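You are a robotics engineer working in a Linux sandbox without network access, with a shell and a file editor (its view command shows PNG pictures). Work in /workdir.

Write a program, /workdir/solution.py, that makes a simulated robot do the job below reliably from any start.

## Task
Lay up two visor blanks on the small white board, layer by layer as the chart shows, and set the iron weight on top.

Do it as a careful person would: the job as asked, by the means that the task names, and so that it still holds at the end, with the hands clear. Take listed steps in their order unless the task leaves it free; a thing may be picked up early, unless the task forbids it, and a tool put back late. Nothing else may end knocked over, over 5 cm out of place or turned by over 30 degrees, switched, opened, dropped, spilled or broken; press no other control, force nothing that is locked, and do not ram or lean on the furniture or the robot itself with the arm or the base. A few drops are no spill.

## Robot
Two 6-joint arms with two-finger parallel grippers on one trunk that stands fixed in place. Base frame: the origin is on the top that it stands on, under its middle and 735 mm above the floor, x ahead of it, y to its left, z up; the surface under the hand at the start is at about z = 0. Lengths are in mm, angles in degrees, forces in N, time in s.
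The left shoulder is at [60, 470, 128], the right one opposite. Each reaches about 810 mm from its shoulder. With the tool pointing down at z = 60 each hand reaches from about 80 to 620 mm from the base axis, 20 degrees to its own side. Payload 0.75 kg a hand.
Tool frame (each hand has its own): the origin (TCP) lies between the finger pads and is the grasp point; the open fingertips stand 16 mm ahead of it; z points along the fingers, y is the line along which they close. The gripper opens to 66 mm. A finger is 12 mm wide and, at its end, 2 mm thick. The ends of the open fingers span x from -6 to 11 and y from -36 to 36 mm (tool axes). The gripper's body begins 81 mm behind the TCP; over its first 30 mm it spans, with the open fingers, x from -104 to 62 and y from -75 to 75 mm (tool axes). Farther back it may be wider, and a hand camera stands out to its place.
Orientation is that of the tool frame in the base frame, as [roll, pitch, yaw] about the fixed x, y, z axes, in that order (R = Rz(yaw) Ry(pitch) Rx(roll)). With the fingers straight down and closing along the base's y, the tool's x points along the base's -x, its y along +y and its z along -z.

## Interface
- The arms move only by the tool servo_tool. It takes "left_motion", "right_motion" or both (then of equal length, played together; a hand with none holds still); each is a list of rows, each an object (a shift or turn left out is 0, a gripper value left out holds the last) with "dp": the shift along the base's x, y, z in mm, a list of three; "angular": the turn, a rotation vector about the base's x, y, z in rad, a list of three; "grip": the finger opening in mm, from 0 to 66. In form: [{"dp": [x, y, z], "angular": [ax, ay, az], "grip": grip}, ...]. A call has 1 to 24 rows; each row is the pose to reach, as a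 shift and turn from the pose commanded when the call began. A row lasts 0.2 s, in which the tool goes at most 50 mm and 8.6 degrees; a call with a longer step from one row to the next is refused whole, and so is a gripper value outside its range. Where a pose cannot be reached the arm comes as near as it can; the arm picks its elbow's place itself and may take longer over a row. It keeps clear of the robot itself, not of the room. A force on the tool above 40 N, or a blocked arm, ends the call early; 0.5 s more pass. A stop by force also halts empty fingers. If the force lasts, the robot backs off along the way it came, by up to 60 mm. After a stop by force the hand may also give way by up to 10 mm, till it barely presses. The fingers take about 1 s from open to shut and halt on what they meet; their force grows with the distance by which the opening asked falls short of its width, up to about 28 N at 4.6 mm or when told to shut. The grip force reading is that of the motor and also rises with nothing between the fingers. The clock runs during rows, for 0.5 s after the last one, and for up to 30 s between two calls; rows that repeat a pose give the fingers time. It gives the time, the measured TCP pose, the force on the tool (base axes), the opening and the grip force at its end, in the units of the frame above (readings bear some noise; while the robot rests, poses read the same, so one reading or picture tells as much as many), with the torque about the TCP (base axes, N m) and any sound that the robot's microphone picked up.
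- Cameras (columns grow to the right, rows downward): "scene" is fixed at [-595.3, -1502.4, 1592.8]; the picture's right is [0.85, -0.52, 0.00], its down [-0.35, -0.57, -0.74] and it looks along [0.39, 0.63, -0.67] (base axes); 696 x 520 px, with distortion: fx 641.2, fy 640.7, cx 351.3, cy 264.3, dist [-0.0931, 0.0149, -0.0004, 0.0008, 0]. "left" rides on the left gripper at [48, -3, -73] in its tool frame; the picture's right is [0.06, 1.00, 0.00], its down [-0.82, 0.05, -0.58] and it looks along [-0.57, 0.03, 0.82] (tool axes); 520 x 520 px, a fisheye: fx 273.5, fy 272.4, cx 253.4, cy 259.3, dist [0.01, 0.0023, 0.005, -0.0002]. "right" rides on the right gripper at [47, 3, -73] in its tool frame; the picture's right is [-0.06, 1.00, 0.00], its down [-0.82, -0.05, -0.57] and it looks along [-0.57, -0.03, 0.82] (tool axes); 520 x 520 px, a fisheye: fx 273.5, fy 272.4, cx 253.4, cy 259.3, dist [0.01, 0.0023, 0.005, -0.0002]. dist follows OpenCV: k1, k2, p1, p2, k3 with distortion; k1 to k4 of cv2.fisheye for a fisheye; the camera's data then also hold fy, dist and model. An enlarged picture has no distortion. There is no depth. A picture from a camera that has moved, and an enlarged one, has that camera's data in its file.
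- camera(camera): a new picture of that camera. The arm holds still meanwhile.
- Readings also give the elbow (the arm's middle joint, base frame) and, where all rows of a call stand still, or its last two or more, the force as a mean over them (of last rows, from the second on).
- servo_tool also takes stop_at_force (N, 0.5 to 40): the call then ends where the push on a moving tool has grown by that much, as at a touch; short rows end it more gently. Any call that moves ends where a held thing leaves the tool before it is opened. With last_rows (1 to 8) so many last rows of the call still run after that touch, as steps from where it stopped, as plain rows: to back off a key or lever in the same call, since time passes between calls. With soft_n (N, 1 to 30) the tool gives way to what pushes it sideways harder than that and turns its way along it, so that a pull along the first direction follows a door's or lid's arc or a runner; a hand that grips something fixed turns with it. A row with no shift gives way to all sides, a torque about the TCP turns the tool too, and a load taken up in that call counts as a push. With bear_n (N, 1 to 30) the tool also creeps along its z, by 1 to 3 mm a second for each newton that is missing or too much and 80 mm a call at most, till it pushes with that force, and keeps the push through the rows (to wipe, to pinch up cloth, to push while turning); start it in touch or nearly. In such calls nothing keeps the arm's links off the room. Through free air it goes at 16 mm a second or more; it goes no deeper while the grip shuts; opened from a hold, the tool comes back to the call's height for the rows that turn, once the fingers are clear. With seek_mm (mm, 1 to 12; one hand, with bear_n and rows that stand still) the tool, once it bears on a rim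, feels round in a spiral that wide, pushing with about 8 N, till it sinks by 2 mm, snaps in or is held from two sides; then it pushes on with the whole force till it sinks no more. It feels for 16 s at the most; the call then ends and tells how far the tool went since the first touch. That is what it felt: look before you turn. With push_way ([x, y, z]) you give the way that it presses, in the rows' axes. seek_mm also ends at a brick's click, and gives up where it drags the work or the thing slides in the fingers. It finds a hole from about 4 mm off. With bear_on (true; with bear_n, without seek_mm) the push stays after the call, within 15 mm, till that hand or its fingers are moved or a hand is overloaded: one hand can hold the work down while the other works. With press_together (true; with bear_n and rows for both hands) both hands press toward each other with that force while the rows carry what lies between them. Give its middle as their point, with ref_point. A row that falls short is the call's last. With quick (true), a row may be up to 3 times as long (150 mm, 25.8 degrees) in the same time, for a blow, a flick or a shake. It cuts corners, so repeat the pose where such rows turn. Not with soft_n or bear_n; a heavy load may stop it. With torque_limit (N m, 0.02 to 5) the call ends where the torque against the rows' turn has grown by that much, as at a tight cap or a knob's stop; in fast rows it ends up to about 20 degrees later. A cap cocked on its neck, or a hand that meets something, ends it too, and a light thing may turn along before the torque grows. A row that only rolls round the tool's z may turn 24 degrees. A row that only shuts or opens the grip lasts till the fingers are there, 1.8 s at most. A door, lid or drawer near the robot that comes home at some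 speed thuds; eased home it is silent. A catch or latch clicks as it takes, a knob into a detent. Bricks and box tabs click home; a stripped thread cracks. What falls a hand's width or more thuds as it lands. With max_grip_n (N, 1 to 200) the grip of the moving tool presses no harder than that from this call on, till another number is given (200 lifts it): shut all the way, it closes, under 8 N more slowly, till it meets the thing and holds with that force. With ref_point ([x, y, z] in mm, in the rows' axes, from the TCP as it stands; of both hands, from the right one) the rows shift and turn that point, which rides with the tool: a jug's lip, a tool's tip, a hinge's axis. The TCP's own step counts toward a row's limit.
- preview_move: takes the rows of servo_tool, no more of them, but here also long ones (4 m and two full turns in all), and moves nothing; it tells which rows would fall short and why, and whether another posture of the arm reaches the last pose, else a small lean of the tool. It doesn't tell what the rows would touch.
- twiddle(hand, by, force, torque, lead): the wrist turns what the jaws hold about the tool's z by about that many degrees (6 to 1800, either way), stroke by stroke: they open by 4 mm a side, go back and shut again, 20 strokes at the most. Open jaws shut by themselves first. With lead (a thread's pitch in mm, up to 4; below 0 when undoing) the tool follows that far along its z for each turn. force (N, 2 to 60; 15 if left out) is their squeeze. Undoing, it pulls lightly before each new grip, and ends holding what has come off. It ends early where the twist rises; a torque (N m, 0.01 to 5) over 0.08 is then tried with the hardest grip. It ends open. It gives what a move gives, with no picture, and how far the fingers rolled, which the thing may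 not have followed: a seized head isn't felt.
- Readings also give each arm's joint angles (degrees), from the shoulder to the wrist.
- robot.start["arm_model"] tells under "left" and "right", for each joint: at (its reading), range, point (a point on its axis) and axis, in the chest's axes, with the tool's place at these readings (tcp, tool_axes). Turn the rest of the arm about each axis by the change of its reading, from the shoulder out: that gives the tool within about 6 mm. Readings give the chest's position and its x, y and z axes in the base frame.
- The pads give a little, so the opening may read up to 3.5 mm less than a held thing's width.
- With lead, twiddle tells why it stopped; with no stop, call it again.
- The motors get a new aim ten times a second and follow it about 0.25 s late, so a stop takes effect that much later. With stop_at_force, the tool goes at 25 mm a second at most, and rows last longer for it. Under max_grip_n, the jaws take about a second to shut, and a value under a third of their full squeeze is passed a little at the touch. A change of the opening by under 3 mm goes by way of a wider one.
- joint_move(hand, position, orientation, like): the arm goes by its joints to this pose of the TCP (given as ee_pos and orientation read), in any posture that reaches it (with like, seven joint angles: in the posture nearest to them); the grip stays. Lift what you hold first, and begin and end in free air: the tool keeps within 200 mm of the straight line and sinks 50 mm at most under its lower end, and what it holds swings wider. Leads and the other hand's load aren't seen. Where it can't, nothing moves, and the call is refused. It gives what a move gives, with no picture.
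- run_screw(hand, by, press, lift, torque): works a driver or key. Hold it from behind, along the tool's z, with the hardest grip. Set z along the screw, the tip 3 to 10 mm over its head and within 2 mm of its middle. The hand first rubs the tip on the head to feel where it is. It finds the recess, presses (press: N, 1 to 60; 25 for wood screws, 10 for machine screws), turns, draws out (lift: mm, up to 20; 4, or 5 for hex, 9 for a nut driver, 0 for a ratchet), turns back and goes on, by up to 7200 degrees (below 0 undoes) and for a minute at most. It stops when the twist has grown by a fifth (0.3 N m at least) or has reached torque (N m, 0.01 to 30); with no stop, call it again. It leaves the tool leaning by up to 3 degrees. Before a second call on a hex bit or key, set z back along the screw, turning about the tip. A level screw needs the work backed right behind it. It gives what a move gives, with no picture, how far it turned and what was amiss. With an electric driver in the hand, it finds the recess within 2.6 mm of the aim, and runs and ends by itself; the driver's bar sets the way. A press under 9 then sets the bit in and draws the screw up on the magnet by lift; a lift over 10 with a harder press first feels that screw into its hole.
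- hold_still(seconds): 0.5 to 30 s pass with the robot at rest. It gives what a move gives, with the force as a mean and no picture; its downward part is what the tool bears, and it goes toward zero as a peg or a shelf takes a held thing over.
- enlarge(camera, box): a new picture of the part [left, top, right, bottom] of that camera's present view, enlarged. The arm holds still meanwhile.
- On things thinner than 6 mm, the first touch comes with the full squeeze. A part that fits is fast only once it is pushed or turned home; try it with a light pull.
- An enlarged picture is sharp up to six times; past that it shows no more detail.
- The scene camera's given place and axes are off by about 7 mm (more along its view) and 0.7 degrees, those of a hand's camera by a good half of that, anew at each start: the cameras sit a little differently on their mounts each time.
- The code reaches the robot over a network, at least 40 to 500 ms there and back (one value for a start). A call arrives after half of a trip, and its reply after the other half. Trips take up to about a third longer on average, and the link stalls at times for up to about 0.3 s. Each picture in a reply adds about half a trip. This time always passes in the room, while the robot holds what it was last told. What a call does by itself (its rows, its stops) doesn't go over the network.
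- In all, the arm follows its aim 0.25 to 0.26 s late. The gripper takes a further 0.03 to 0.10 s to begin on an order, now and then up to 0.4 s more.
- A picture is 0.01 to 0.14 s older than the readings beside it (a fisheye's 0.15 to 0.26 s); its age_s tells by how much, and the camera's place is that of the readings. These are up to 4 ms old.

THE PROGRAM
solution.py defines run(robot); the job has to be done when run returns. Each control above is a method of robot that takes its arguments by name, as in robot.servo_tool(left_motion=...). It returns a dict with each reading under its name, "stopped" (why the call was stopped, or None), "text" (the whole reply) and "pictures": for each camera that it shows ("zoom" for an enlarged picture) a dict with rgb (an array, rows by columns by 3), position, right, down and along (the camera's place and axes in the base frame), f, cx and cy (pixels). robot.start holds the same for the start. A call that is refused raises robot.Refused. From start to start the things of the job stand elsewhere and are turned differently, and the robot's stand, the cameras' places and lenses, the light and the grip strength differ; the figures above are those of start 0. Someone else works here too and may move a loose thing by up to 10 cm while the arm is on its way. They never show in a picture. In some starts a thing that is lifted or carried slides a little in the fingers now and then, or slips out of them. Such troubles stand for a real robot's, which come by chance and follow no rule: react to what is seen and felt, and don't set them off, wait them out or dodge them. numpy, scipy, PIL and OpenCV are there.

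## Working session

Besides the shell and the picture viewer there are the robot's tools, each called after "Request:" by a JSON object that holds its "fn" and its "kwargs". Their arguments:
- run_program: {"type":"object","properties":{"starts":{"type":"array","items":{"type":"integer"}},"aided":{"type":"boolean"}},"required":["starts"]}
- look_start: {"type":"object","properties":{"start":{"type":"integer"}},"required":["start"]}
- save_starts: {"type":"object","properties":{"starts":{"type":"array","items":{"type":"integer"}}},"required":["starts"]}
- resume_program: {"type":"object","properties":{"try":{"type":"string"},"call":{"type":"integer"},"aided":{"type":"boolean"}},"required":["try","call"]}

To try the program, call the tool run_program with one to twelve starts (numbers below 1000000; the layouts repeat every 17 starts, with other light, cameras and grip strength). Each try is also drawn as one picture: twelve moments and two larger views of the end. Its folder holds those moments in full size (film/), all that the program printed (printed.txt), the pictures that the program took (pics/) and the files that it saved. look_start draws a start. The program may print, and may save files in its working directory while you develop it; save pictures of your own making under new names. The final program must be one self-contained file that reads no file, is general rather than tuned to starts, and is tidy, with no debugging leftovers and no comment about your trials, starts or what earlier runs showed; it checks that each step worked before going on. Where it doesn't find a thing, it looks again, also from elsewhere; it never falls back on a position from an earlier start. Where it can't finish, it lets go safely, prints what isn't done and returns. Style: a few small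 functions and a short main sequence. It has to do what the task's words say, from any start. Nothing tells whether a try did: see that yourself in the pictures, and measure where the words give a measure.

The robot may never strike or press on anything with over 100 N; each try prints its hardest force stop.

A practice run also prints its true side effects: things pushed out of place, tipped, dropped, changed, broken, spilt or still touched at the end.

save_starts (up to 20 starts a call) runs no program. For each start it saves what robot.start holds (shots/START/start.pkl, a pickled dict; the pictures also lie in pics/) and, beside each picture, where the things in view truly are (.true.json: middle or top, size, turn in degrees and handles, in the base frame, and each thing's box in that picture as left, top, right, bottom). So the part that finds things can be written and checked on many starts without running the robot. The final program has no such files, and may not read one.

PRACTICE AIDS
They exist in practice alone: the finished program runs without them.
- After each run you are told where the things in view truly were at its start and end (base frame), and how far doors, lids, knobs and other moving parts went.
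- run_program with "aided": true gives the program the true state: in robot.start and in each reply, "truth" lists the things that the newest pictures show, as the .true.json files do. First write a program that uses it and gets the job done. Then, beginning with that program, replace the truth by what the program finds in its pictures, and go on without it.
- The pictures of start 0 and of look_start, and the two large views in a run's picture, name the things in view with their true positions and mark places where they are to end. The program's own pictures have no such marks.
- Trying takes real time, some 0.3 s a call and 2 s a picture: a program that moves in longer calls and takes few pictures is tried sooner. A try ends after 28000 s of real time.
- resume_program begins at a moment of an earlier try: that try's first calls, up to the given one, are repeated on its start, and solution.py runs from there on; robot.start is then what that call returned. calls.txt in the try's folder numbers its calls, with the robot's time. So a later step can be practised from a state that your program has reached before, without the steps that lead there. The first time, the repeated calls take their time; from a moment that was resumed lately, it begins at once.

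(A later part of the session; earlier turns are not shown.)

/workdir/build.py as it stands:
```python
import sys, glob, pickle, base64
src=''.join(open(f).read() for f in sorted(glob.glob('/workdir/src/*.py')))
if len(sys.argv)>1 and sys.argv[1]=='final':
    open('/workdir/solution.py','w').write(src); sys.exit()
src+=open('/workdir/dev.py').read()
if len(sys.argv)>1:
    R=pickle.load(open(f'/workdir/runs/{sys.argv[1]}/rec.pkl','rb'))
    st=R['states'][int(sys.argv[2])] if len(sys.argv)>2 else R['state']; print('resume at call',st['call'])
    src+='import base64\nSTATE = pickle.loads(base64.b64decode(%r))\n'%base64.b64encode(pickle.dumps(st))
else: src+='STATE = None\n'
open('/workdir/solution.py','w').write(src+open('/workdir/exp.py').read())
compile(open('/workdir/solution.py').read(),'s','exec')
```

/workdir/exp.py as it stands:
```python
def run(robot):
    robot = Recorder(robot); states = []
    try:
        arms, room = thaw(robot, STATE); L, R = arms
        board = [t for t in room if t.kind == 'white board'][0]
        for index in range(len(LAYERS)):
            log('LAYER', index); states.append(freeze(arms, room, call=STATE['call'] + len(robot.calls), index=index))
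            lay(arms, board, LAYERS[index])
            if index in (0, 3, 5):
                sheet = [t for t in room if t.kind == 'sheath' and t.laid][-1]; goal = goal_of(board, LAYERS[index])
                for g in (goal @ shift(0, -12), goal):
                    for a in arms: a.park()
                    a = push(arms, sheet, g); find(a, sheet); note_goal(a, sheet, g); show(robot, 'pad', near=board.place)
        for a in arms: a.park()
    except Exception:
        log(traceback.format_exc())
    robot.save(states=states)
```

Request:
{"fn": "resume_program", "kwargs": {"try": "011_start3", "call": 74, "aided": true}}

```text
start 3: the program ran to its end; ended at 1047 s after 373 calls; force stops 0; side effects: none; picture: runs/024_start3/film.png
truly, at the start (base frame, mm): sheath piece middle [255.0, 195.0, 7.0], its own corners [[305.0, 126.0, 12.0], [305.0, 265.0, 12.0], [207.0, 266.0, 1.0], [206.0, 124.0, 1.0]], 100% lying open; sheath piece middle [255.0, 365.0, 7.0], its own corners [[305.0, 295.0, 12.0], [304.0, 435.0, 12.0], [205.0, 435.0, 1.0], [204.0, 294.0, 1.0]], 100% lying open; sheath piece middle [395.0, 195.0, 7.0], its own corners [[445.0, 124.0, 12.0], [443.0, 264.0, 12.0], [346.0, 264.0, 1.0], [346.0, 125.0, 1.0]], 100% lying open; sheath piece middle [395.0, 365.0, 7.0], its own corners [[445.0, 295.0, 12.0], [444.0, 434.0, 12.0], [344.0, 436.0, 1.0], [344.0, 295.0, 1.0]], 100% lying open; fibre pad middle [430.0, 60.0, 7.0]; fibre pad middle [430.0, -35.0, 7.0]; fibre pad middle [430.0, -130.0, 7.0]; fibre pad middle [405.0, -226.0, 7.0]; blue parting plate middle [130.0, -252.0, 11.0], turned -55.0 degrees; red press plate middle [463.0, -356.0, 13.0], turned -18.0 degrees; iron weight middle [259.0, -508.0, 23.0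], turned -70.0 degrees; small white board middle [193.0, -16.0, 8.0], turned -161.0 degrees; layer chart middle [621.0, -24.0, 133.0], turned -88.0 degrees
truly, at the end (base frame, mm): sheath piece middle [195.0, -15.0, 32.0], its own corners [[242.0, 56.0, 32.0], [112.0, 9.0, 32.0], [144.0, -84.0, 32.0], [278.0, -38.0, 32.0]], 100% lying open; sheath piece middle [188.0, -18.0, 17.0], its own corners [[238.0, 52.0, 17.0], [106.0, 7.0, 17.0], [139.0, -87.0, 17.0], [272.0, -44.0, 17.0]], 100% lying open; sheath piece middle [186.0, -11.0, 42.0], its own corners [[243.0, 53.0, 44.0], [107.0, 21.0, 43.0], [129.0, -74.0, 40.0], [264.0, -43.0, 41.0]], 100% lying open; sheath piece middle [199.0, -21.0, 26.0], its own corners [[248.0, 50.0, 26.0], [117.0, 4.0, 26.0], [149.0, -92.0, 26.0], [282.0, -46.0, 26.0]], 100% lying open; fibre pad middle [228.0, -2.0, 37.0]; fibre pad middle [164.0, -23.0, 37.0]; blue parting plate middle [197.0, -22.0, 38.0], turned -161.0 degrees; red press plate middle [197.0, -15.0, 55.0], turned 19.0 degrees; iron weight middle [194.0, -17.0, 75.0], turned -48.0 degrees; small white board middle [194.0, -17.0, 8.0], turned -161.0 degrees
```

```bash
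cd /workdir; cat $(ls -d runs/* | tail -1)/dev.txt | cut -c1-170
```

```text
LAYER 0
0 sheath left [257.6 364.3   5.9] (62, 42, 2) -135 -45 38
   fit 4 sheath 1.00 moved [-0.3  0.9] 0.0 err sheath [ 2.2 -0.7  0.4] 0.1
   under 11 tip [293.  307.6   8.8] w 21.4 [-7.5, 7.2, 3.8] 0.1 
   shut 14 tip [290.2 310.6  20.8] w 1.9 [6.4, -4.4, -3.8] 32.0 
   up 16 tip [244.2 358.7 186.9] w 1.6 [-0.2, -0.1, -5.3] 32.3 [10.  7.  2.] c[232.0, 390.0, 123.0]
   still 22 white board 22 27
   set 24 tip [236.2  39.4  33.7] w 1.6 [-2.5, 3.5, -2.0] 32.4 
   fit 29 sheath 0.96 moved [-3.9  0.4] -4.5 err sheath [ 0.2 -0.1 -0. ] -0.0
   SEEN [-3.9  0.4 -0. ] -4.5 TRUE off goal [-4.   0.5  0. ] yaw -4.5 tilt 0.0
   behind 35 tip [169.7  51.   17. ] w 27.9 [0.6, -1.7, 7.1] 0.6 
   pushed 36 tip [177.4  36.2  16.9] w 27.9 [3.2, -11.6, -1.6] 0.1 
   fit 39 sheath 0.96 moved [1.9 1.8] 1.9 err sheath [-0.2 -0.  -0. ] 0.1
   SEEN [-1.8  1.7 -0. ] -2.6 TRUE off goal [-1.7  1.7  0. ] yaw -2.8 tilt 0.0
   behind 45 tip [218.2 -91.5  17. ] w 28.5 [-4.7, -8.2, 5.5] 1.4 
   pushed 46 tip [214.1 -77.3  16.6] w 27.9 [3.3, 12.4, -1.1] 0.0 
   fit 49 sheath 0.95 moved [-3.4 -2. ] 2.0 err sheath [-0.5 -1.2 -0. ] -0.0
   SEEN [-5.4 -1.9 -0. ] -0.6 TRUE off goal [-4.5 -0.9  0. ] yaw -0.6 tilt 0.0
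LAYER 1
0 fibre pad right [ 406. -224.    0.] (0, 0, 2.5) 0 180 -20
   fit 53 fibre pad 0.83 moved [-0.2  1.4] 6.0 err fibre  [ 0.5 -0.4 -0. ] 1.0
   down 58 tip [ 406.9 -223.4    2.7] w 66.0 [-1.5, -1.2, 2.4] 0.2 
   shut 59 tip [ 407.7 -222.9    3.1] w 12.7 [-2.1, -0.9, 0.6] 2.2 
   up 60 tip [ 403.6 -228.5   80.1] w 12.7 [0.3, -0.6, -6.7] 2.7 
   still 64 white board 18 18
   set 67 tip [160.8 -26.8  25.6] w 12.7 [2.1, 3.4, -3.2] 2.5 
   fit 71 fibre pad 0.86 moved [2.4 8.1] -0.3 err fibre  [8.4 2.4 6. ] -0.2
   SEEN [-2.4 -8.1  0. ] -0.3 TRUE off goal [-2.   0.7 -6. ] yaw -0.1 tilt 0.0
LAYER 2
0 fibre pad right [430. -36.   0.] (0, 0, 2.5) 0 0 20
   fit 75 fibre pad 0.94 moved [ 0.3 -0.3] -3.0 err fibre  [ 0.1 -1.3 -0. ] 2.0
   down 76 tip [430.3 -36.3   3.2] w 66.0 [1.2, 2.0, 4.6] 0.1 
   !! call 77 stopped in row 2 (right hand): the held thing left the tool; the commanded pose is now the measured one t: 363.2
Trying again: stopped in row 2 (right hand): the held thing left the tool; the commanded pose is now the measured one
   fit 82 fibre pad 0.89 moved [-8.6  1.9] 2.2 err fibre  [-0.9 -1.6 -0. ] 1.2
   SEEN [ -92.4 -177.3  -24. ] 75.1 TRUE off goal [-2.  66.7 -6. ] yaw -0.1 tilt 0.0
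0 fibre pad right [421.6 -34.6  -0. ] (0, 0, 2.5) 0 0 20
   fit 86 fibre pad 0.89 moved [0.1 0.2] -1.6 err fibre  [-0.8 -1.4 -0. ] -0.5
   down 89 tip [422.2 -33.6   2.6] w 65.1 [-10.1, -12.8, 5.1] 0.1 
   shut 90 tip [424.4 -32.5   2.7] w 12.7 [-5.2, -4.5, 5.5] 3.7 
   up 91 tip [420.6 -34.4  72.6] w 12.4 [-0.3, -0.7, -5.7] 2.1 
   still 95 white board 20 22
   set 100 tip [223.6  -5.5  26. ] w 12.4 [0.7, 0.9, -1.1] 2.2 
   fit 104 fibre pad 0.64 moved [-0.8  1.4] 0.8 err fibre  [-1.2 -1.4  6. ] 0.1
   SEEN [-0.8  1.4 -0. ] 0.8 TRUE off goal [ 0.2 -0.2 -6. ] yaw 0.7 tilt 0.0
LAYER 3
0 sheath left [395.9 363.8   5.1] (62, 42, 2) -155 -65 38
   fit 109 sheath 0.96 moved [ 0.3 -0.9] -0.1 err sheath [ 2.5 -0.8 -0.3] -0.5
   under 112 tip [433.8 310.3   9.2] w 21.4 [-1.3, 0.4, -3.9] 0.0 
   shut 115 tip [434.4 310.2  21.4] w 1.9 [5.0, -4.2, -3.7] 31.8 
   up 117 tip [406.1 376.3 185.7] w 1.9 [-1.9, 0.4, -6.2] 31.4 [6. 8. 4.] c[381.0, 400.0, 120.0]
   still 123 white board 20 30
   set 127 tip [234.6  40.9  50.2] w 1.9 [-5.6, 5.2, 1.4] 32.3 
   fit 132 sheath 0.77 moved [-10.2   4.1] -5.8 err sheath [ 0.7  0.4 -0.7] -0.0
   SEEN [-10.2   4.1   0. ] -5.8 TRUE off goal [-11.    4.    0.8] yaw -5.7 tilt 1.0
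   behind 140 tip [ 97.6 -47.7  31.1] w 27.6 [1.6, 10.6, -3.2] 0.1 
   pushed 141 tip [112.6 -44.7  32.9] w 27.6 [1.8, 12.6, -1.3] 0.1 
   fit 144 sheath 0.62 moved [0.7 3.9] 2.5 err sheath [-1.4 -0.4 -0.7] -0.9
   SEEN [1.  7.9 0. ] -3.3 TRUE off goal [2.5 7.8 0.8] yaw -2.4 tilt 0.9
   behind 153 tip [167.8  58.2  34.1] w 27.9 [-3.7, 9.6, -1.1] 0.0 
   pushed 154 tip [177.7  34.8  33.5] w 27.9 [4.0, -11.5, -0.5] 0.1 
   fit 157 sheath 0.55 moved [ 3.3 -1.2] 3.4 err sheath [ 0.4 -0.5 -0.7] 0.3
   SEEN [ 4.3 -1.4  0. ] 0.1 TRUE off goal [ 4.1 -0.8  0.8] yaw -0.2 tilt 1.0
   TRUTH fibre pad [224.0, -5.0, 25.0]
   TRUTH fibre pad [163.0, -28.0, 25.0]
   behind 166 tip [219.  -93.3  32.1] w 27.6 [2.6, 5.8, 1.0] 0.1 
   pushed 167 tip [215.4 -79.7  31.7] w 27.6 [3.4, 11.4, -0.6] 0.1 
   fit 170 sheath 0.75 moved [-0.7  0.5] -0.5 err sheath [-1.1 -0.6 -1. ] -0.1
   SEEN [3.6 0.5 0. ] -0.4 TRUE off goal [4.8 0.7 1. ] yaw -0.3 tilt 0.7
   TRUTH fibre pad [224.0, -4.0, 25.0]
   TRUTH fibre pad [163.0, -28.0, 25.0]
LAYER 4
0 blue plate right [ 129.7 -252.7    0. ] (90, 0, 6.0) 90 270 0
   fit 174 blue plate 0.86 moved [ 0.8 -0.2] -0.1 err blue p [-0.6  0.1  0. ] -0.6
   down 175 tip [  78.3 -178.     6. ] w 30.1 [1.4, 2.5, 5.2] 0.0 
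   shut 176 tip [  78.3 -178.6    5.1] w 5.0 [0.3, 1.3, 9.7] 31.6 
   up 177 tip [  78.2 -173.5   86. ] w 5.0 [0.5, 0.7, -7.3] 31.8 
   still 181 white board 27 27
   set 184 tip [277.3  13.3  39.5] w 5.0 [-7.9, -14.3, -1.4] 32.4 
   fit 189 blue plate 0.82 moved [ 0.8 -0.5] -0.2 err blue p [-0.4 -0.9 -0. ] -0.2
   SEEN [ 0.8 -0.5 -0. ] -0.2 TRUE off goal [1.5 0.2 0. ] yaw 0.0 tilt 0.0
LAYER 5
0 sheath left [257.2 195.1   5.5] (0, 43, 2) -105 -15 38
   fit 193 sheath 0.98 moved [-1.1  0.7] -0.2 err sheath [ 0.7 -1.2 -0. ] -0.5
   under 198 tip [290.3 195.2   9. ] w 21.4 [8.0, -9.0, -0.8] 0.1 
   shut 201 tip [290.3 194.2  21. ] w 1.6 [-0.6, 1.2, -5.0] 32.6 
   up 202 tip [246.7 208.1 140. ] w 1.6 [-1.0, 1.7, -6.1] 32.5 [11.  9.  8.] c[223.0, 201.0, 106.0]
   still 207 white board 21 25
   set 208 tip [178.9  20.   55.3] w 1.6 [0.7, -1.3, 4.4] 31.9 
   fit 213 sheath 0.96 moved [ -1.1 -13.2] -0.7 err sheath [ 0.4 -0.5 -0.5] -0.0
   SEEN [ -1.1 -13.2  -0. ] -0.7 TRUE off goal [ -1.4 -12.5   0.5] yaw -0.7 tilt 0.4
   behind 218 tip [219.3 -95.4  38.1] w 27.9 [-0.2, 1.8, 3.9] 0.0 
   pushed 219 tip [214.7 -76.9  39.3] w 27.9 [3.0, 11.2, -1.9] 0.0 
   fit 222 sheath 0.98 moved [-1.6  0.8] 0.4 err sheath [-1.1 -0.8 -0.3] -0.4
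   SEEN [-2.7  0.8 -0. ] -0.3 TRUE off goal [-1.4  1.2  0.3] yaw 0.1 tilt 0.4
   behind 229 tip [169.5  50.5  37.4] w 27.9 [-3.7, -12.9, -0.9] 0.1 
   pushed 230 tip [174.5  34.4  41.9] w 27.9 [-2.8, -15.0, -0.9] 0.0 
   fit 233 sheath 1.00 moved [-0.3 -0.5] 0.4 err sheath [-1.1 -1.2 -0. ] 0.2
   SEEN [-3.  -0.5 -0. ] 0.1 TRUE off goal [-1.6  0.4  0. ] yaw -0.1 tilt 1.8
   TRUTH fibre pad [164.0, -29.0, 24.0]
   behind 237 tip [219.  -93.5  38.9] w 27.9 [-0.4, 3.3, 5.0] 0.1 
   pushed 238 tip [214.  -77.3  38.8] w 27.9 [3.2, 12.0, -2.9] 0.1 
   fit 241 sheath 1.00 moved [ 0.3 -0.1] 0.4 err sheath [-1.1 -0.7 -0.5] -0.1
   SEEN [-2.7 -0.1 -0. ] 0.4 TRUE off goal [-1.5  0.2  0.5] yaw 0.5 tilt 2.4
   TRUTH fibre pad [164.0, -29.0, 24.0]
LAYER 6
0 fibre pad right [ 430. -128.    0.] (0, 0, 2.5) 0 180 -20
   fit 245 fibre pad 0.92 moved [ 0.6 -2.8] -5.6 err fibre  [ 0.4 -0.7 -0. ] -0.6
   down 247 tip [ 429.8 -131.1    2.8] w 66.0 [-8.2, -8.6, 0.9] 0.2 
   shut 248 tip [ 430.9 -132.4    1.9] w 11.8 [-5.4, -6.4, 1.5] 3.0 
   up 249 tip [ 431.4 -129.5   78.9] w 14.3 [0.9, -0.1, 0.0] 0.7 
   still 253 white board 24 30
   set 256 tip [160.9 -26.   48.3] w 12.7 [-2.9, -6.8, -1.5] 2.2 
   fit 260 fibre pad 0.86 moved [1.7 6.2] -0.4 err fibre  [ 7.4 -1.6  5.5] -0.3
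   SEEN [-1.7 -6.2  0. ] -0.4 TRUE off goal [ 2.3  0.3 -5.5] yaw -0.1 tilt 2.2
LAYER 7
0 fibre pad left [430.  60.   0.] (0, 0, 0.5) 0 0 0
   fit 264 fibre pad 0.92 moved [-0.3 -1.1] -4.3 err fibre  [-0.2 -1.1 -0. ] 0.7
   down 265 tip [428.9  58.8  -0.4] w 65.4 [6.1, -8.3, 12.3] 0.0 
   shut 266 tip [428.9  58.7   0.1] w 12.7 [2.6, -2.3, 7.9] 5.5 
   !! call 267 stopped in row 4 (left hand): the held thing left the tool; the commanded pose is now the measured one t: 804.3
Trying again: stopped in row 4 (left hand): the held thing left the tool; the commanded pose is now the measured one
   fit 272 fibre pad 0.86 moved [-1.8  0.6] 0.1 err fibre  [-1.  -1.2 -0. ] 1.5
   SEEN [  -5.7 -214.1  -46. ] 71.8 TRUE off goal [ 2.3 66.3 -5.5] yaw -0.1 tilt 2.2
0 fibre pad left [428.2  59.3  -0. ] (0, 0, 0.5) 0 0 0
   fit 276 fibre pad 0.94 moved [ 2.9 -0.1] -5.9 err fibre  [ 1.9 -1.2 -0. ] -4.3
   down 278 tip [430.4  58.9  -0.3] w 66.0 [-1.4, -1.5, 6.0] 0.2 
   shut 279 tip [433.9  60.4   0.1] w 11.8 [0.2, 0.1, 5.7] 3.5 
   up 280 tip [429.3  56.   79.5] w 11.2 [8.8, -10.4, -1.0] 2.3 
   still 283 white board 38 43
   set 288 tip [225.6  -4.5  46. ] w 12.4 [0.7, -5.1, 3.4] 1.8 
   fit 292 fibre pad 0.69 moved [-6.1  3.5] -0.0 err fibre  [0.3 4.9 6.2] -3.0
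   SEEN [ 6.1 -3.5  0. ] -0.0 TRUE off goal [ 1.6 -1.6 -6.2] yaw 3.0 tilt 2.0
LAYER 8
   behind 297 tip [394.4 104.9   0.5] w 27.9 [2.2, -2.5, 8.1] 0.1 
   pushed 299 tip [394.7 276.7   5.1] w 27.9 [-8.0, 5.3, 0.4] 0.0 
   fit 302 sheath 0.96 moved [0.5 1.5] 2.3 err sheath [ 1.9 -0.7 -1. ] -0.1
   SEEN [315.9 293.2 -49.2] 73.3 TRUE off goal [ -0.5   0.7 -16. ] yaw 0.4 tilt 1.8
0 sheath left [396.  364.3   4.8] (62, 42, 2) -155 -65 38
   fit 307 sheath 1.00 moved [0.6 0.9] 0.0 err sheath [ 1.  -0.2 -1.1] -0.1
   under 313 tip [435.6 312.7   8.4] w 22.3 [11.4, -9.0, -1.8] 0.2 
   shut 316 tip [434.3 315.   20.1] w 1.6 [0.7, 0.7, -4.0] 31.8 
   up 318 tip [404.6 375.5 183.7] w 1.6 [-1.2, 1.6, -6.0] 31.9 [10. 12.  4.] c[378.0, 397.0, 121.0]
   still 324 white board 25 28
   set 325 tip [234.2  40.3  71.6] w 1.6 [1.3, -0.2, 2.3] 32.1 
   fit 330 sheath 0.75 moved [-5.2  5.9] -4.4 err sheath [ 2.3  0.2 -1.5] 1.4
   SEEN [-5.2  5.9  0. ] -4.4 TRUE off goal [-7.5  6.5  1.5] yaw -5.7 tilt 0.6
LAYER 9
0 red plate right [ 462.4 -357.8    0. ] (58, 0, 11.0) 90 270 0
   fit 335 red plate 0.86 moved [-0.1 -0.3] 0.2 err red pl [-0.4 -1.5 -0. ] 0.3
   down 337 tip [ 516.9 -375.    11.7] w 35.6 [-11.2, -2.1, 0.6] 0.1 
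   shut 338 tip [ 517.2 -374.6   11.4] w 13.3 [-4.7, -0.2, 3.5] 31.9 
   up 339 tip [ 520.4 -375.7   85.2] w 13.3 [0.5, -0.3, -7.0] 31.9 
   still 342 white board 38 47
   set 346 tip [247.4   2.6  65.8] w 13.3 [-3.9, -6.6, 1.1] 31.7 
   fit 351 red plate 0.85 moved [ 3.9 -2.5] 0.0 err red pl [ 0.3 -2.8  1. ] -0.0
   SEEN [ 3.9 -2.5  0. ] 0.0 TRUE off goal [ 4.6  0.2 -1. ] yaw 0.0 tilt 0.0
LAYER 10
0 iron weight right [ 262. -508.    0.] (0, 0, 24.0) 0 0 0
   fit 355 iron weight 0.96 moved [-3.5 -2.4] 0.1 err iron w [-0.5 -2.4 -0. ] 70.1
   down 358 tip [ 259.1 -510.8   23.4] w 55.5 [1.5, -0.4, -5.2] 0.1 
   shut 359 tip [ 259.4 -511.1   23.8] w 21.4 [0.5, 1.5, -1.6] 32.5 
   up 360 tip [ 260.  -511.2  100.8] w 21.4 [1.1, -1.0, -11.6] 32.7 
   still 364 white board 40 44
   set 368 tip [193.4 -15.9  80.4] w 21.7 [-3.6, -6.1, -2.5] 31.8 
   fit 372 iron weight 0.88 moved [-0.2 -2.5] 1.5 err iron w [-0.7 -1.1  6. ] 68.5
   SEEN [-0.2 -2.5 -0. ] 1.5 TRUE off goal [ 0.8 -1.7 -6. ] yaw -67.0 tilt 0.0
```

```bash
cd /workdir; ls; wc -l src/*.py dev.py exp*.py build.py; cat src/10_geom.py src/15_things.py src/20_arm.py
```

```text
a1.py
a2.py
a3.py
a4.py
a5.py
an.py
build.py
cl.py
core.py
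dev.py
dev.txt
ed.py
exp.py
exp_full.py
lib.py
mont.py
pics
runs
shots
solution.py
src
start0
t1.py
t10.py
t11.py
t12.py
t13.py
t14.py
t15.py
t16.py
t2.py
t3.py
t4.py
t5.py
t6.py
t7.py
t8.py
t9.py
tl.py
truecal.pkl
view
   67 src/10_geom.py
  104 src/15_things.py
  188 src/20_arm.py
  177 src/30_see.py
  129 src/40_survey.py
  117 src/50_plan.py
  189 src/60_do.py
   96 dev.py
   17 exp.py
   17 exp_full.py
   12 build.py
 1113 total
import contextlib
import functools
import itertools

import cv2
import numpy as np
from scipy.ndimage import map_coordinates
from scipy.optimize import least_squares
from scipy.spatial.transform import Rotation


class Trouble(Exception):
    """A step did not work out."""


# ---------------------------------------------------------------- poses (4 x 4, mm, degrees)

def shift(x=0.0, y=0.0, z=0.0):
    pose = np.eye(4)
    pose[:3, 3] = x, y, z
    return pose


def turn(axis, degrees):
    i, j = {"x": (1, 2), "y": (2, 0), "z": (0, 1)}[axis]
    c, s = np.cos(np.radians(degrees)), np.sin(np.radians(degrees))
    pose = np.eye(4)
    pose[[i, i, j, j], [i, j, i, j]] = c, -s, s, c
    return pose


def twist(values):
    """The pose for a shift and a rotation vector, six numbers in all."""
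    pose = shift(*values[:3])
    pose[:3, :3] = cv2.Rodrigues(np.radians(values[3:6]))[0]
    return pose


def apply(pose, points):
    return np.asarray(points, float) @ pose[:3, :3].T + pose[:3, 3]


def gap(start, end):
    """Shift (mm) and rotation vector (rad) from one pose to another, in base axes."""
    return end[:3, 3] - start[:3, 3], Rotation.from_matrix(end[:3, :3] @ start[:3, :3].T).as_rotvec()


def heading(vector):
    return np.degrees(np.arctan2(vector[1], vector[0]))


def wrap(angle, period=360):
    return (angle + period / 2) % period - period / 2


def downward(spin):
    """Fingers down, the hand's camera facing that heading."""
    return turn("z", spin) @ turn("y", 180)


def tipped(way, lean):
    """The turn that swings downward fingers out towards a heading."""
    return turn("z", way) @ turn("y", -lean) @ turn("z", -way)


inverse, norm = np.linalg.inv, np.linalg.norm



# ---------------------------------------------------------------- the things

class Prism:
    """An upright convex solid: its corners anticlockwise, and the heights it spans."""

    def __init__(self, corners, low, high):
        self.corners, self.low, self.high = np.array(corners, float), low, high
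        self.sides = np.roll(self.corners, -1, 0) - self.corners
        outward = np.c_[self.sides[:, 1], -self.sides[:, 0]] / norm(self.sides, axis=1)[:, None]
        self.normals = np.vstack([np.c_[outward, np.zeros(len(outward))], [0, 0, 1], [0, 0, -1]])
        self.limits = np.r_[np.sum(outward * self.corners, 1), high, -low]

    def distance(self, points):
        """How far points are from the solid at least, taking it to reach down to the table."""
        return (points @ self.normals[:-1].T - self.limits[:-1]).max(-1)

    def covers(self, eye, points):
        """Whether the line from the eye through each point meets the solid."""
        slope = (points - eye) @ self.normals.T + 1e-12
        reach = (self.limits - self.normals @ eye) / slope
        return np.where(slope < 0, reach, 0).max(1) < np.where(slope > 0, reach, np.inf).min(1)

    def rim(self, places):
        """Points on the top rim, counted in sides from the first corner, and their outward directions."""
        side = places.astype(int)
        flat = self.corners[side] + self.sides[side] * (places - side)[:, None]
        return np.c_[flat, np.full(len(flat), self.high)], self.normals[side]


def block(length, width, low, high, x=0.0, y=0.0):
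    return Prism(np.array([[1, -1], [1, 1], [-1, 1], [-1, -1]]) * [length / 2, width / 2] + [x, y], low, high)


def disc(diameter, low, high):
    angles = np.radians(np.arange(0, 360, 15))
    return Prism(np.c_[np.cos(angles), np.sin(angles)] * diameter / 2, low, high)


# the colour cue that shows each kind of thing, the cue's usual step at its edge, and its shape
KINDS = {
    "white board": ("white", 0.45, [block(210, 150, 0, 16)]),
    "sheath": ("tan", 0.45, [block(140, 100, 1, 1.5)]),
    "fibre pad": ("tan", 0.4, [block(92, 60, 5, 9), block(66, 36, 5, 15)]),
    "blue plate": ("blue", 0.5, [block(180, 100, 0, 3), block(6, 50, 0, 22, 90), block(6, 50, 0, 22, -90)]),
    "red plate": ("red", 0.5, [block(140, 100, 0, 8), block(12, 80, 8, 25, 58), block(12, 80, 8, 25, -58)]),
    "iron weight": ("iron", 0.3, [disc(62, 0, 20), disc(26, 20, 46)]),
    "chart": ("white", 0.45, [block(420, 32, -1, 0, y=16), block(420, 297, -5, 0, y=148.5)]),
    "batten": (None, 0, [block(200, 11, 0, 8, y=25)]),
    "post": (None, 0, [disc(100, 0, 600)]),
    "arm base": (None, 0, [disc(205, 0, 25), disc(190, 0, 160)]),
    "unseen": (None, 0, [block(2000, 2000, 0, 130), block(500, 2000, 0, 270, x=750)]),
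    "wall": (None, 0, [block(3000, 500, 0, 1000, y=250)]),
}


class Thing:
    """A thing in the room; its pose is that of the middle of its underside, x along its length."""

    def __init__(self, kind, pose):
        self.kind, self.pose, self.laid = kind, pose, False
        self.step, self.parts = KINDS[kind][1:]
        self.roughness = 3.0 if kind == "fibre pad" else 1.5

    @property
    def cue(self):
        """On a sheath, a pad differs from its ground only by being darker."""
        return "brown" if self.kind == "fibre pad" and self.place[2] > 12 else KINDS[self.kind][0]

    @property
    def place(self):
        return self.pose[:3, 3]

    @property
    def yaw(self):
        return heading(self.pose[:, 0])

    @property
    def frame(self):
        """Its pose without any slope."""
        return shift(*self.place) @ turn("z", self.yaw)

    def put(self, x, y, yaw):
        """The same thing elsewhere, at the same height and slope."""
        return Thing(self.kind, shift(x, y) @ turn("z", yaw - self.yaw) @ shift(*-self.place[:2]) @ self.pose)

    def distance(self, points):
        own = apply(inverse(self.pose), points)
        return np.min([part.distance(own) for part in self.parts], 0)

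    def outline(self, eye):
        """Points on its outline as seen from the eye, and their outward directions, in its own axes."""
        eye, found = apply(inverse(self.pose), eye), []
        for part in self.parts:
            counts = np.ceil(norm(part.sides, axis=1) / 9)
            points, ways = part.rim(np.concatenate([side + np.arange(0.5, n) / n for side, n in enumerate(counts)]))
            facing = np.sum((eye - points) * ways, 1) > 0
            points[facing, 2] = part.low
            keep = ~np.any([other.covers(eye, points + ways) for other in self.parts], 0)
            if self.kind == "white board":      # a side face may look like the top or like the table
                keep &= ~facing
            found.append(np.c_[points, ways][keep])
        return np.hsplit(np.vstack(found), 2)


# ---------------------------------------------------------------- the arms

JOINTS = [0, 1, 3, 4, 5, 6]                     # the six real ones among the seven readings
LOWEST = np.array([-120, -90, 12, -160, 14, -165])
HIGHEST = np.array([120, 64, 168, 160, 120, 165])
UPPER_ARM, FOREARM, WRIST = np.array([60.0, 0.0, 300.0]), 300.0, 199.7
PARKED = np.array([0.0, -30.0, 100.0, 0.0, 100.0, 0.0])
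PLAY = np.array([0.25, 1.0, 0.45, 0.3, 0.25, 0.25])   # how far friction lets each joint trail its aim
OPEN = 66.0
BERTH = {"chart": 12, "fibre pad": -8}          # more room for what is easily knocked over, less for what gives way
# balls (x, y, z, radius in tool axes) that enclose the hand, and one shut finger
HAND = np.array([[0, y, -96, 23] for y in (-52, -26, 0, 26, 52)]
                + [[48, 0, -78, 24], [-45, 0, -100, 28], [-80, 0, -95, 28], [0, 0, -145, 42], [0, 0, -200, 42]], float)
DIGIT = np.array([[8, 2, 16, 0], [-2, 2, 16, 0], [10, 5, 4, 0], [-6, 5, 4, 0], [12, 9, -3, 0], [-8, 9, -3, 0],
                  [16, 16, -22, 0], [-14, 16, -22, 0], [-3, 20, -55, 22]], float)


class Arm:
    """One arm. Its poses and joint angles are the true ones: readings plus calibrated offsets."""

    def __init__(self, robot, side, room):
        self.robot, self.side, self.room, self.sign = robot, side, room, 1 if side == "right" else -1
        self.shoulder = np.add(robot.start["arm_model"][side]["point"][1], robot.start["chest position"])
        self.offset, self.other = np.zeros(6), None
        self.note(robot.start)
        self.mount = inverse(self.pose) @ camera_pose(robot.start["pictures"][side])
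        self.aim = self.reading.copy()          # what the motors were last told
        self.trail = np.zeros(6)                # how far the joints are thought to trail that aim
        self.load = np.zeros((0, 4))            # balls that stand for a held thing, in tool axes

    def wake(self):
        """Make the place where the arm stands its aim."""
        start, side = self.robot.start, self.side
        self.note(self.robot.joint_move(hand=side, position=start[side + "_ee_pos"], orientation=start[side + "_orientation"],
                                        like=start[side + "_joint angles"]))

    def note(self, reply):
        self.reading = np.array(reply[self.side + "_joint angles"])[JOINTS]
        self.width = reply[self.side + "_grip_width"]

    @property
    def q(self):
        return self.reading + self.offset

    @property
    def pose(self):
        return self.tool(self.q)

    def elbow(self, q):
        return shift(*self.shoulder) @ turn("z", self.sign * q[0]) @ turn("y", q[1]) @ shift(*UPPER_ARM) @ turn("y", q[2])

    def tool(self, q):
        wrist = turn("z", self.sign * q[3]) @ turn("y", q[4]) @ turn("z", self.sign * q[5])
        return self.elbow(q) @ shift(z=FOREARM) @ wrist @ shift(z=WRIST)

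    def joints(self, pose, spare=0):
        """Joint angles for a tool pose, or None where it is out of reach."""
        to_wrist = apply(pose, [0, 0, -WRIST]) - self.shoulder
        far, upper = norm(to_wrist), norm(UPPER_ARM)
        if not 120 < far < upper + FOREARM - 10 + 2 * spare:
            return None
        kink = np.arctan2(UPPER_ARM[0], UPPER_ARM[2])
        bend = np.arccos((far ** 2 - upper ** 2 - FOREARM ** 2) / (2 * upper * FOREARM)) + kink
        dip = np.arccos(to_wrist[2] / far) - np.arccos((far ** 2 + upper ** 2 - FOREARM ** 2) / (2 * upper * far)) - kink
        q = [self.sign * heading(to_wrist), np.degrees(dip), np.degrees(bend)]
        rest = self.elbow(q)[:3, :3].T @ pose[:3, :3]
        q = np.r_[q, self.sign * heading(rest[:, 2]), np.degrees(np.arccos(np.clip(rest[2, 2], -1, 1))),
                  self.sign * heading([-rest[2, 0], rest[2, 1]])]
        return q if np.all((LOWEST - spare < q) & (q < HIGHEST + spare)) else None

    def balls(self, q, width, working=False):
        """Middles and radii of balls round the forearm, the hand and its load; fingers at work may come close."""
        digit = DIGIT + [0, width / 2, 0, -5 * working]
        hand = np.vstack([HAND, digit, digit * [1, -1, 1, 1], self.load[:0 if working else None]])
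        forearm = apply(self.elbow(q), np.outer(np.linspace(0, FOREARM, 7), [0, 0, 1]))
        return np.vstack([apply(self.tool(q), hand[:, :3]), forearm]), np.r_[hand[:, 3], 80, np.full(6, 42)]

    def clearance(self, postures, width, working=False):
        """How near each ball comes to the table, the things and the other arm in these postures."""
        middles, radii = (np.array(part) for part in zip(*(self.balls(q, width, working) for q in postures)))
        others, sizes = self.other.balls(self.other.q, self.other.width)
        gaps = [middles[..., 2], (norm(middles[..., None, :] - others, axis=-1) - sizes - 20).min(-1)]
        gaps += [thing.distance(middles) - BERTH.get(thing.kind, 0) for thing in self.room]
        return (np.min(gaps, 0) - radii).min(0)

    def rate(self, poses, width, working=False):
        """The cost of taking these poses in turn: near a joint's end or an obstacle it is high."""
        postures = [self.joints(pose) for pose in poses]
        if any(q is None for q in postures) or np.abs(np.diff(postures, axis=0)).max(initial=0) > 50:
            return np.inf
        spare = np.minimum(postures - LOWEST, HIGHEST - postures).min(0)
        room = self.clearance(postures, width, working)
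        return np.inf if room.min() < 4 else np.sum((15 - spare).clip(0)) + np.sum((20 - room).clip(0) ** 2) / 25

    def play(self, aims, grip=None, **options):
        """Send motor aims as rows."""
        for first in range(0, len(aims), 24):
            batch, start = aims[first:first + 24], self.tool(self.aim)
            rows = [dict(zip(("dp", "angular"), (part.tolist() for part in gap(start, self.tool(q))))) for q in batch]
            if grip is not None:
                for row, width in zip(rows, np.broadcast_to(grip, len(aims))[first:]):
                    row["grip"] = float(width)
            reply = self.robot.servo_tool(**{self.side + "_motion": rows}, **options)
            self.note(reply)
            for aim in batch:
                self.aim, self.trail = aim, np.clip(self.trail + aim - self.aim, -PLAY, PLAY)
            if reply["stopped"] or "out of reach" in reply["text"]:
                self.aim, self.trail = self.reading.copy(), np.zeros(6)
                raise Trouble(reply["stopped"] or "the %s arm fell short" % self.side)

    def follow(self, postures, grip=None, **options):
        """Pass through these postures, with the aim leading each joint by its friction."""
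        aims, aim, trail = [], self.aim, self.trail
        for step in np.diff([self.q, *postures], axis=0):
            lead = np.clip(trail + PLAY * step / 0.2, -PLAY, PLAY)
            aim, trail = aim + step + lead - trail, lead
            aims.append(aim)
        self.play(aims, grip, **options)

    def glide(self, poses, pace=10.0, grip=None, **options):
        """Move the tool along straight lines through these poses, pace mm a row."""
        postures = []
        for start, end in zip([self.pose, *poses], poses):
            move, spin = gap(start, end)
            count = int(max(norm(move), 5.5 * np.degrees(norm(spin))) / pace) + 1
            for part in np.linspace(0, 1, count + 1)[1:]:
                pose = twist([0, 0, 0, *np.degrees(spin) * part]) @ start
                pose[:3, 3] = start[:3, 3] + part * move
                postures.append(self.joints(pose, 3))
        if any(q is None for q in postures):
            raise Trouble("the %s arm cannot reach there" % self.side)
        self.follow(postures, None if grip is None else np.linspace(self.width, grip, len(postures) + 1)[1:].clip(0, OPEN), **options)

    def reach(self, pose, pace=4.0, grip=None):
        """Glide to a pose, and correct what is left of the way."""
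        for _ in range(5):
            self.glide([pose], pace, grip)
            move, spin = gap(self.pose, pose)
            if norm(move) < 1.3 and np.degrees(norm(spin)) < 1.3:
                break
            grip = None

    def grip(self, width, rows=4, **options):
        self.play([self.aim] * rows, width, **options)

    def steps(self, start, end, pace):
        """Postures from one to another by the joints, easing in and out, about pace mm apart."""
        poses = [self.tool(q) for q in np.linspace(start, end, 7)]
        moves = [gap(a, b) for a, b in zip(poses, poses[1:])]
        length = 6 * max(max(norm(move), 5.5 * np.degrees(norm(spin))) for move, spin in moves)
        part = np.linspace(0, 1, int(1.25 * max(length, 3 * np.abs(end - start).max()) / pace) + 3)[1:]
        return start + np.outer(0.5 * part + 0.5 * (3 - 2 * part) * part ** 2, end - start)

    def travel(self, goal, pace=40.0, grip=None):
        """Go through free air to a posture, by a detour where the direct way is not clear."""
        width, dice = max(self.width, grip or 0), np.random.default_rng(0)
        needed = np.minimum(30, self.clearance([self.q, goal], width) - 3)
        for spread in np.linspace(0, 1, 400):
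            share = 0.5 + min(4 * spread, 1) * dice.uniform(-0.5, 0.5, 6)
            via = np.clip(self.q + share * (goal - self.q) + spread * dice.normal([0, -20, -10, 0, 20, 0], [20, 25, 25, 0, 10, 0]), LOWEST, HIGHEST)
            if np.all(self.clearance(np.vstack([np.linspace(self.q, via, 12), np.linspace(via, goal, 12)]), width) > needed):
                break
        else:
            raise Trouble("the %s arm finds no clear way" % self.side)
        stops = [self.aim] + ([via - self.offset] if spread else []) + [goal - self.offset]
        self.play(np.vstack([self.steps(a, b, pace) for a, b in zip(stops, stops[1:])]), grip)

    def park(self):
        if np.abs(self.q - PARKED).max() > 8:
            self.travel(PARKED)

    def look(self):
        return View(self, self.robot.camera(camera=self.side)["pictures"][self.side])

    def look_at(self, target, distance, spin=0, lean=0, way=0):
        """Take a picture of a point, from as near to the wished side and turn as the arm can get."""
        out, choices = heading(target - self.shoulder), []
        for more, swing, farther in itertools.product((0, -12, 12, 25, 40), (0, 45, -45, 90, -90), (0, 60, -50)):
            pose = shift(*target) @ tipped(out, more) @ tipped(out + way, lean) @ downward(out + spin + swing)
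            pose = pose @ shift(0.1 * distance, 0, -distance - farther) @ shift(*-self.mount[:3, 3])
            choices.append((self.rate([pose], OPEN) + abs(more) + abs(swing) / 2 + abs(farther) / 2, pose))
        cost, pose = min(choices, key=lambda choice: choice[0])
        if cost == np.inf:
            return None
        self.travel(self.joints(pose), grip=OPEN)
        return self.look()
```

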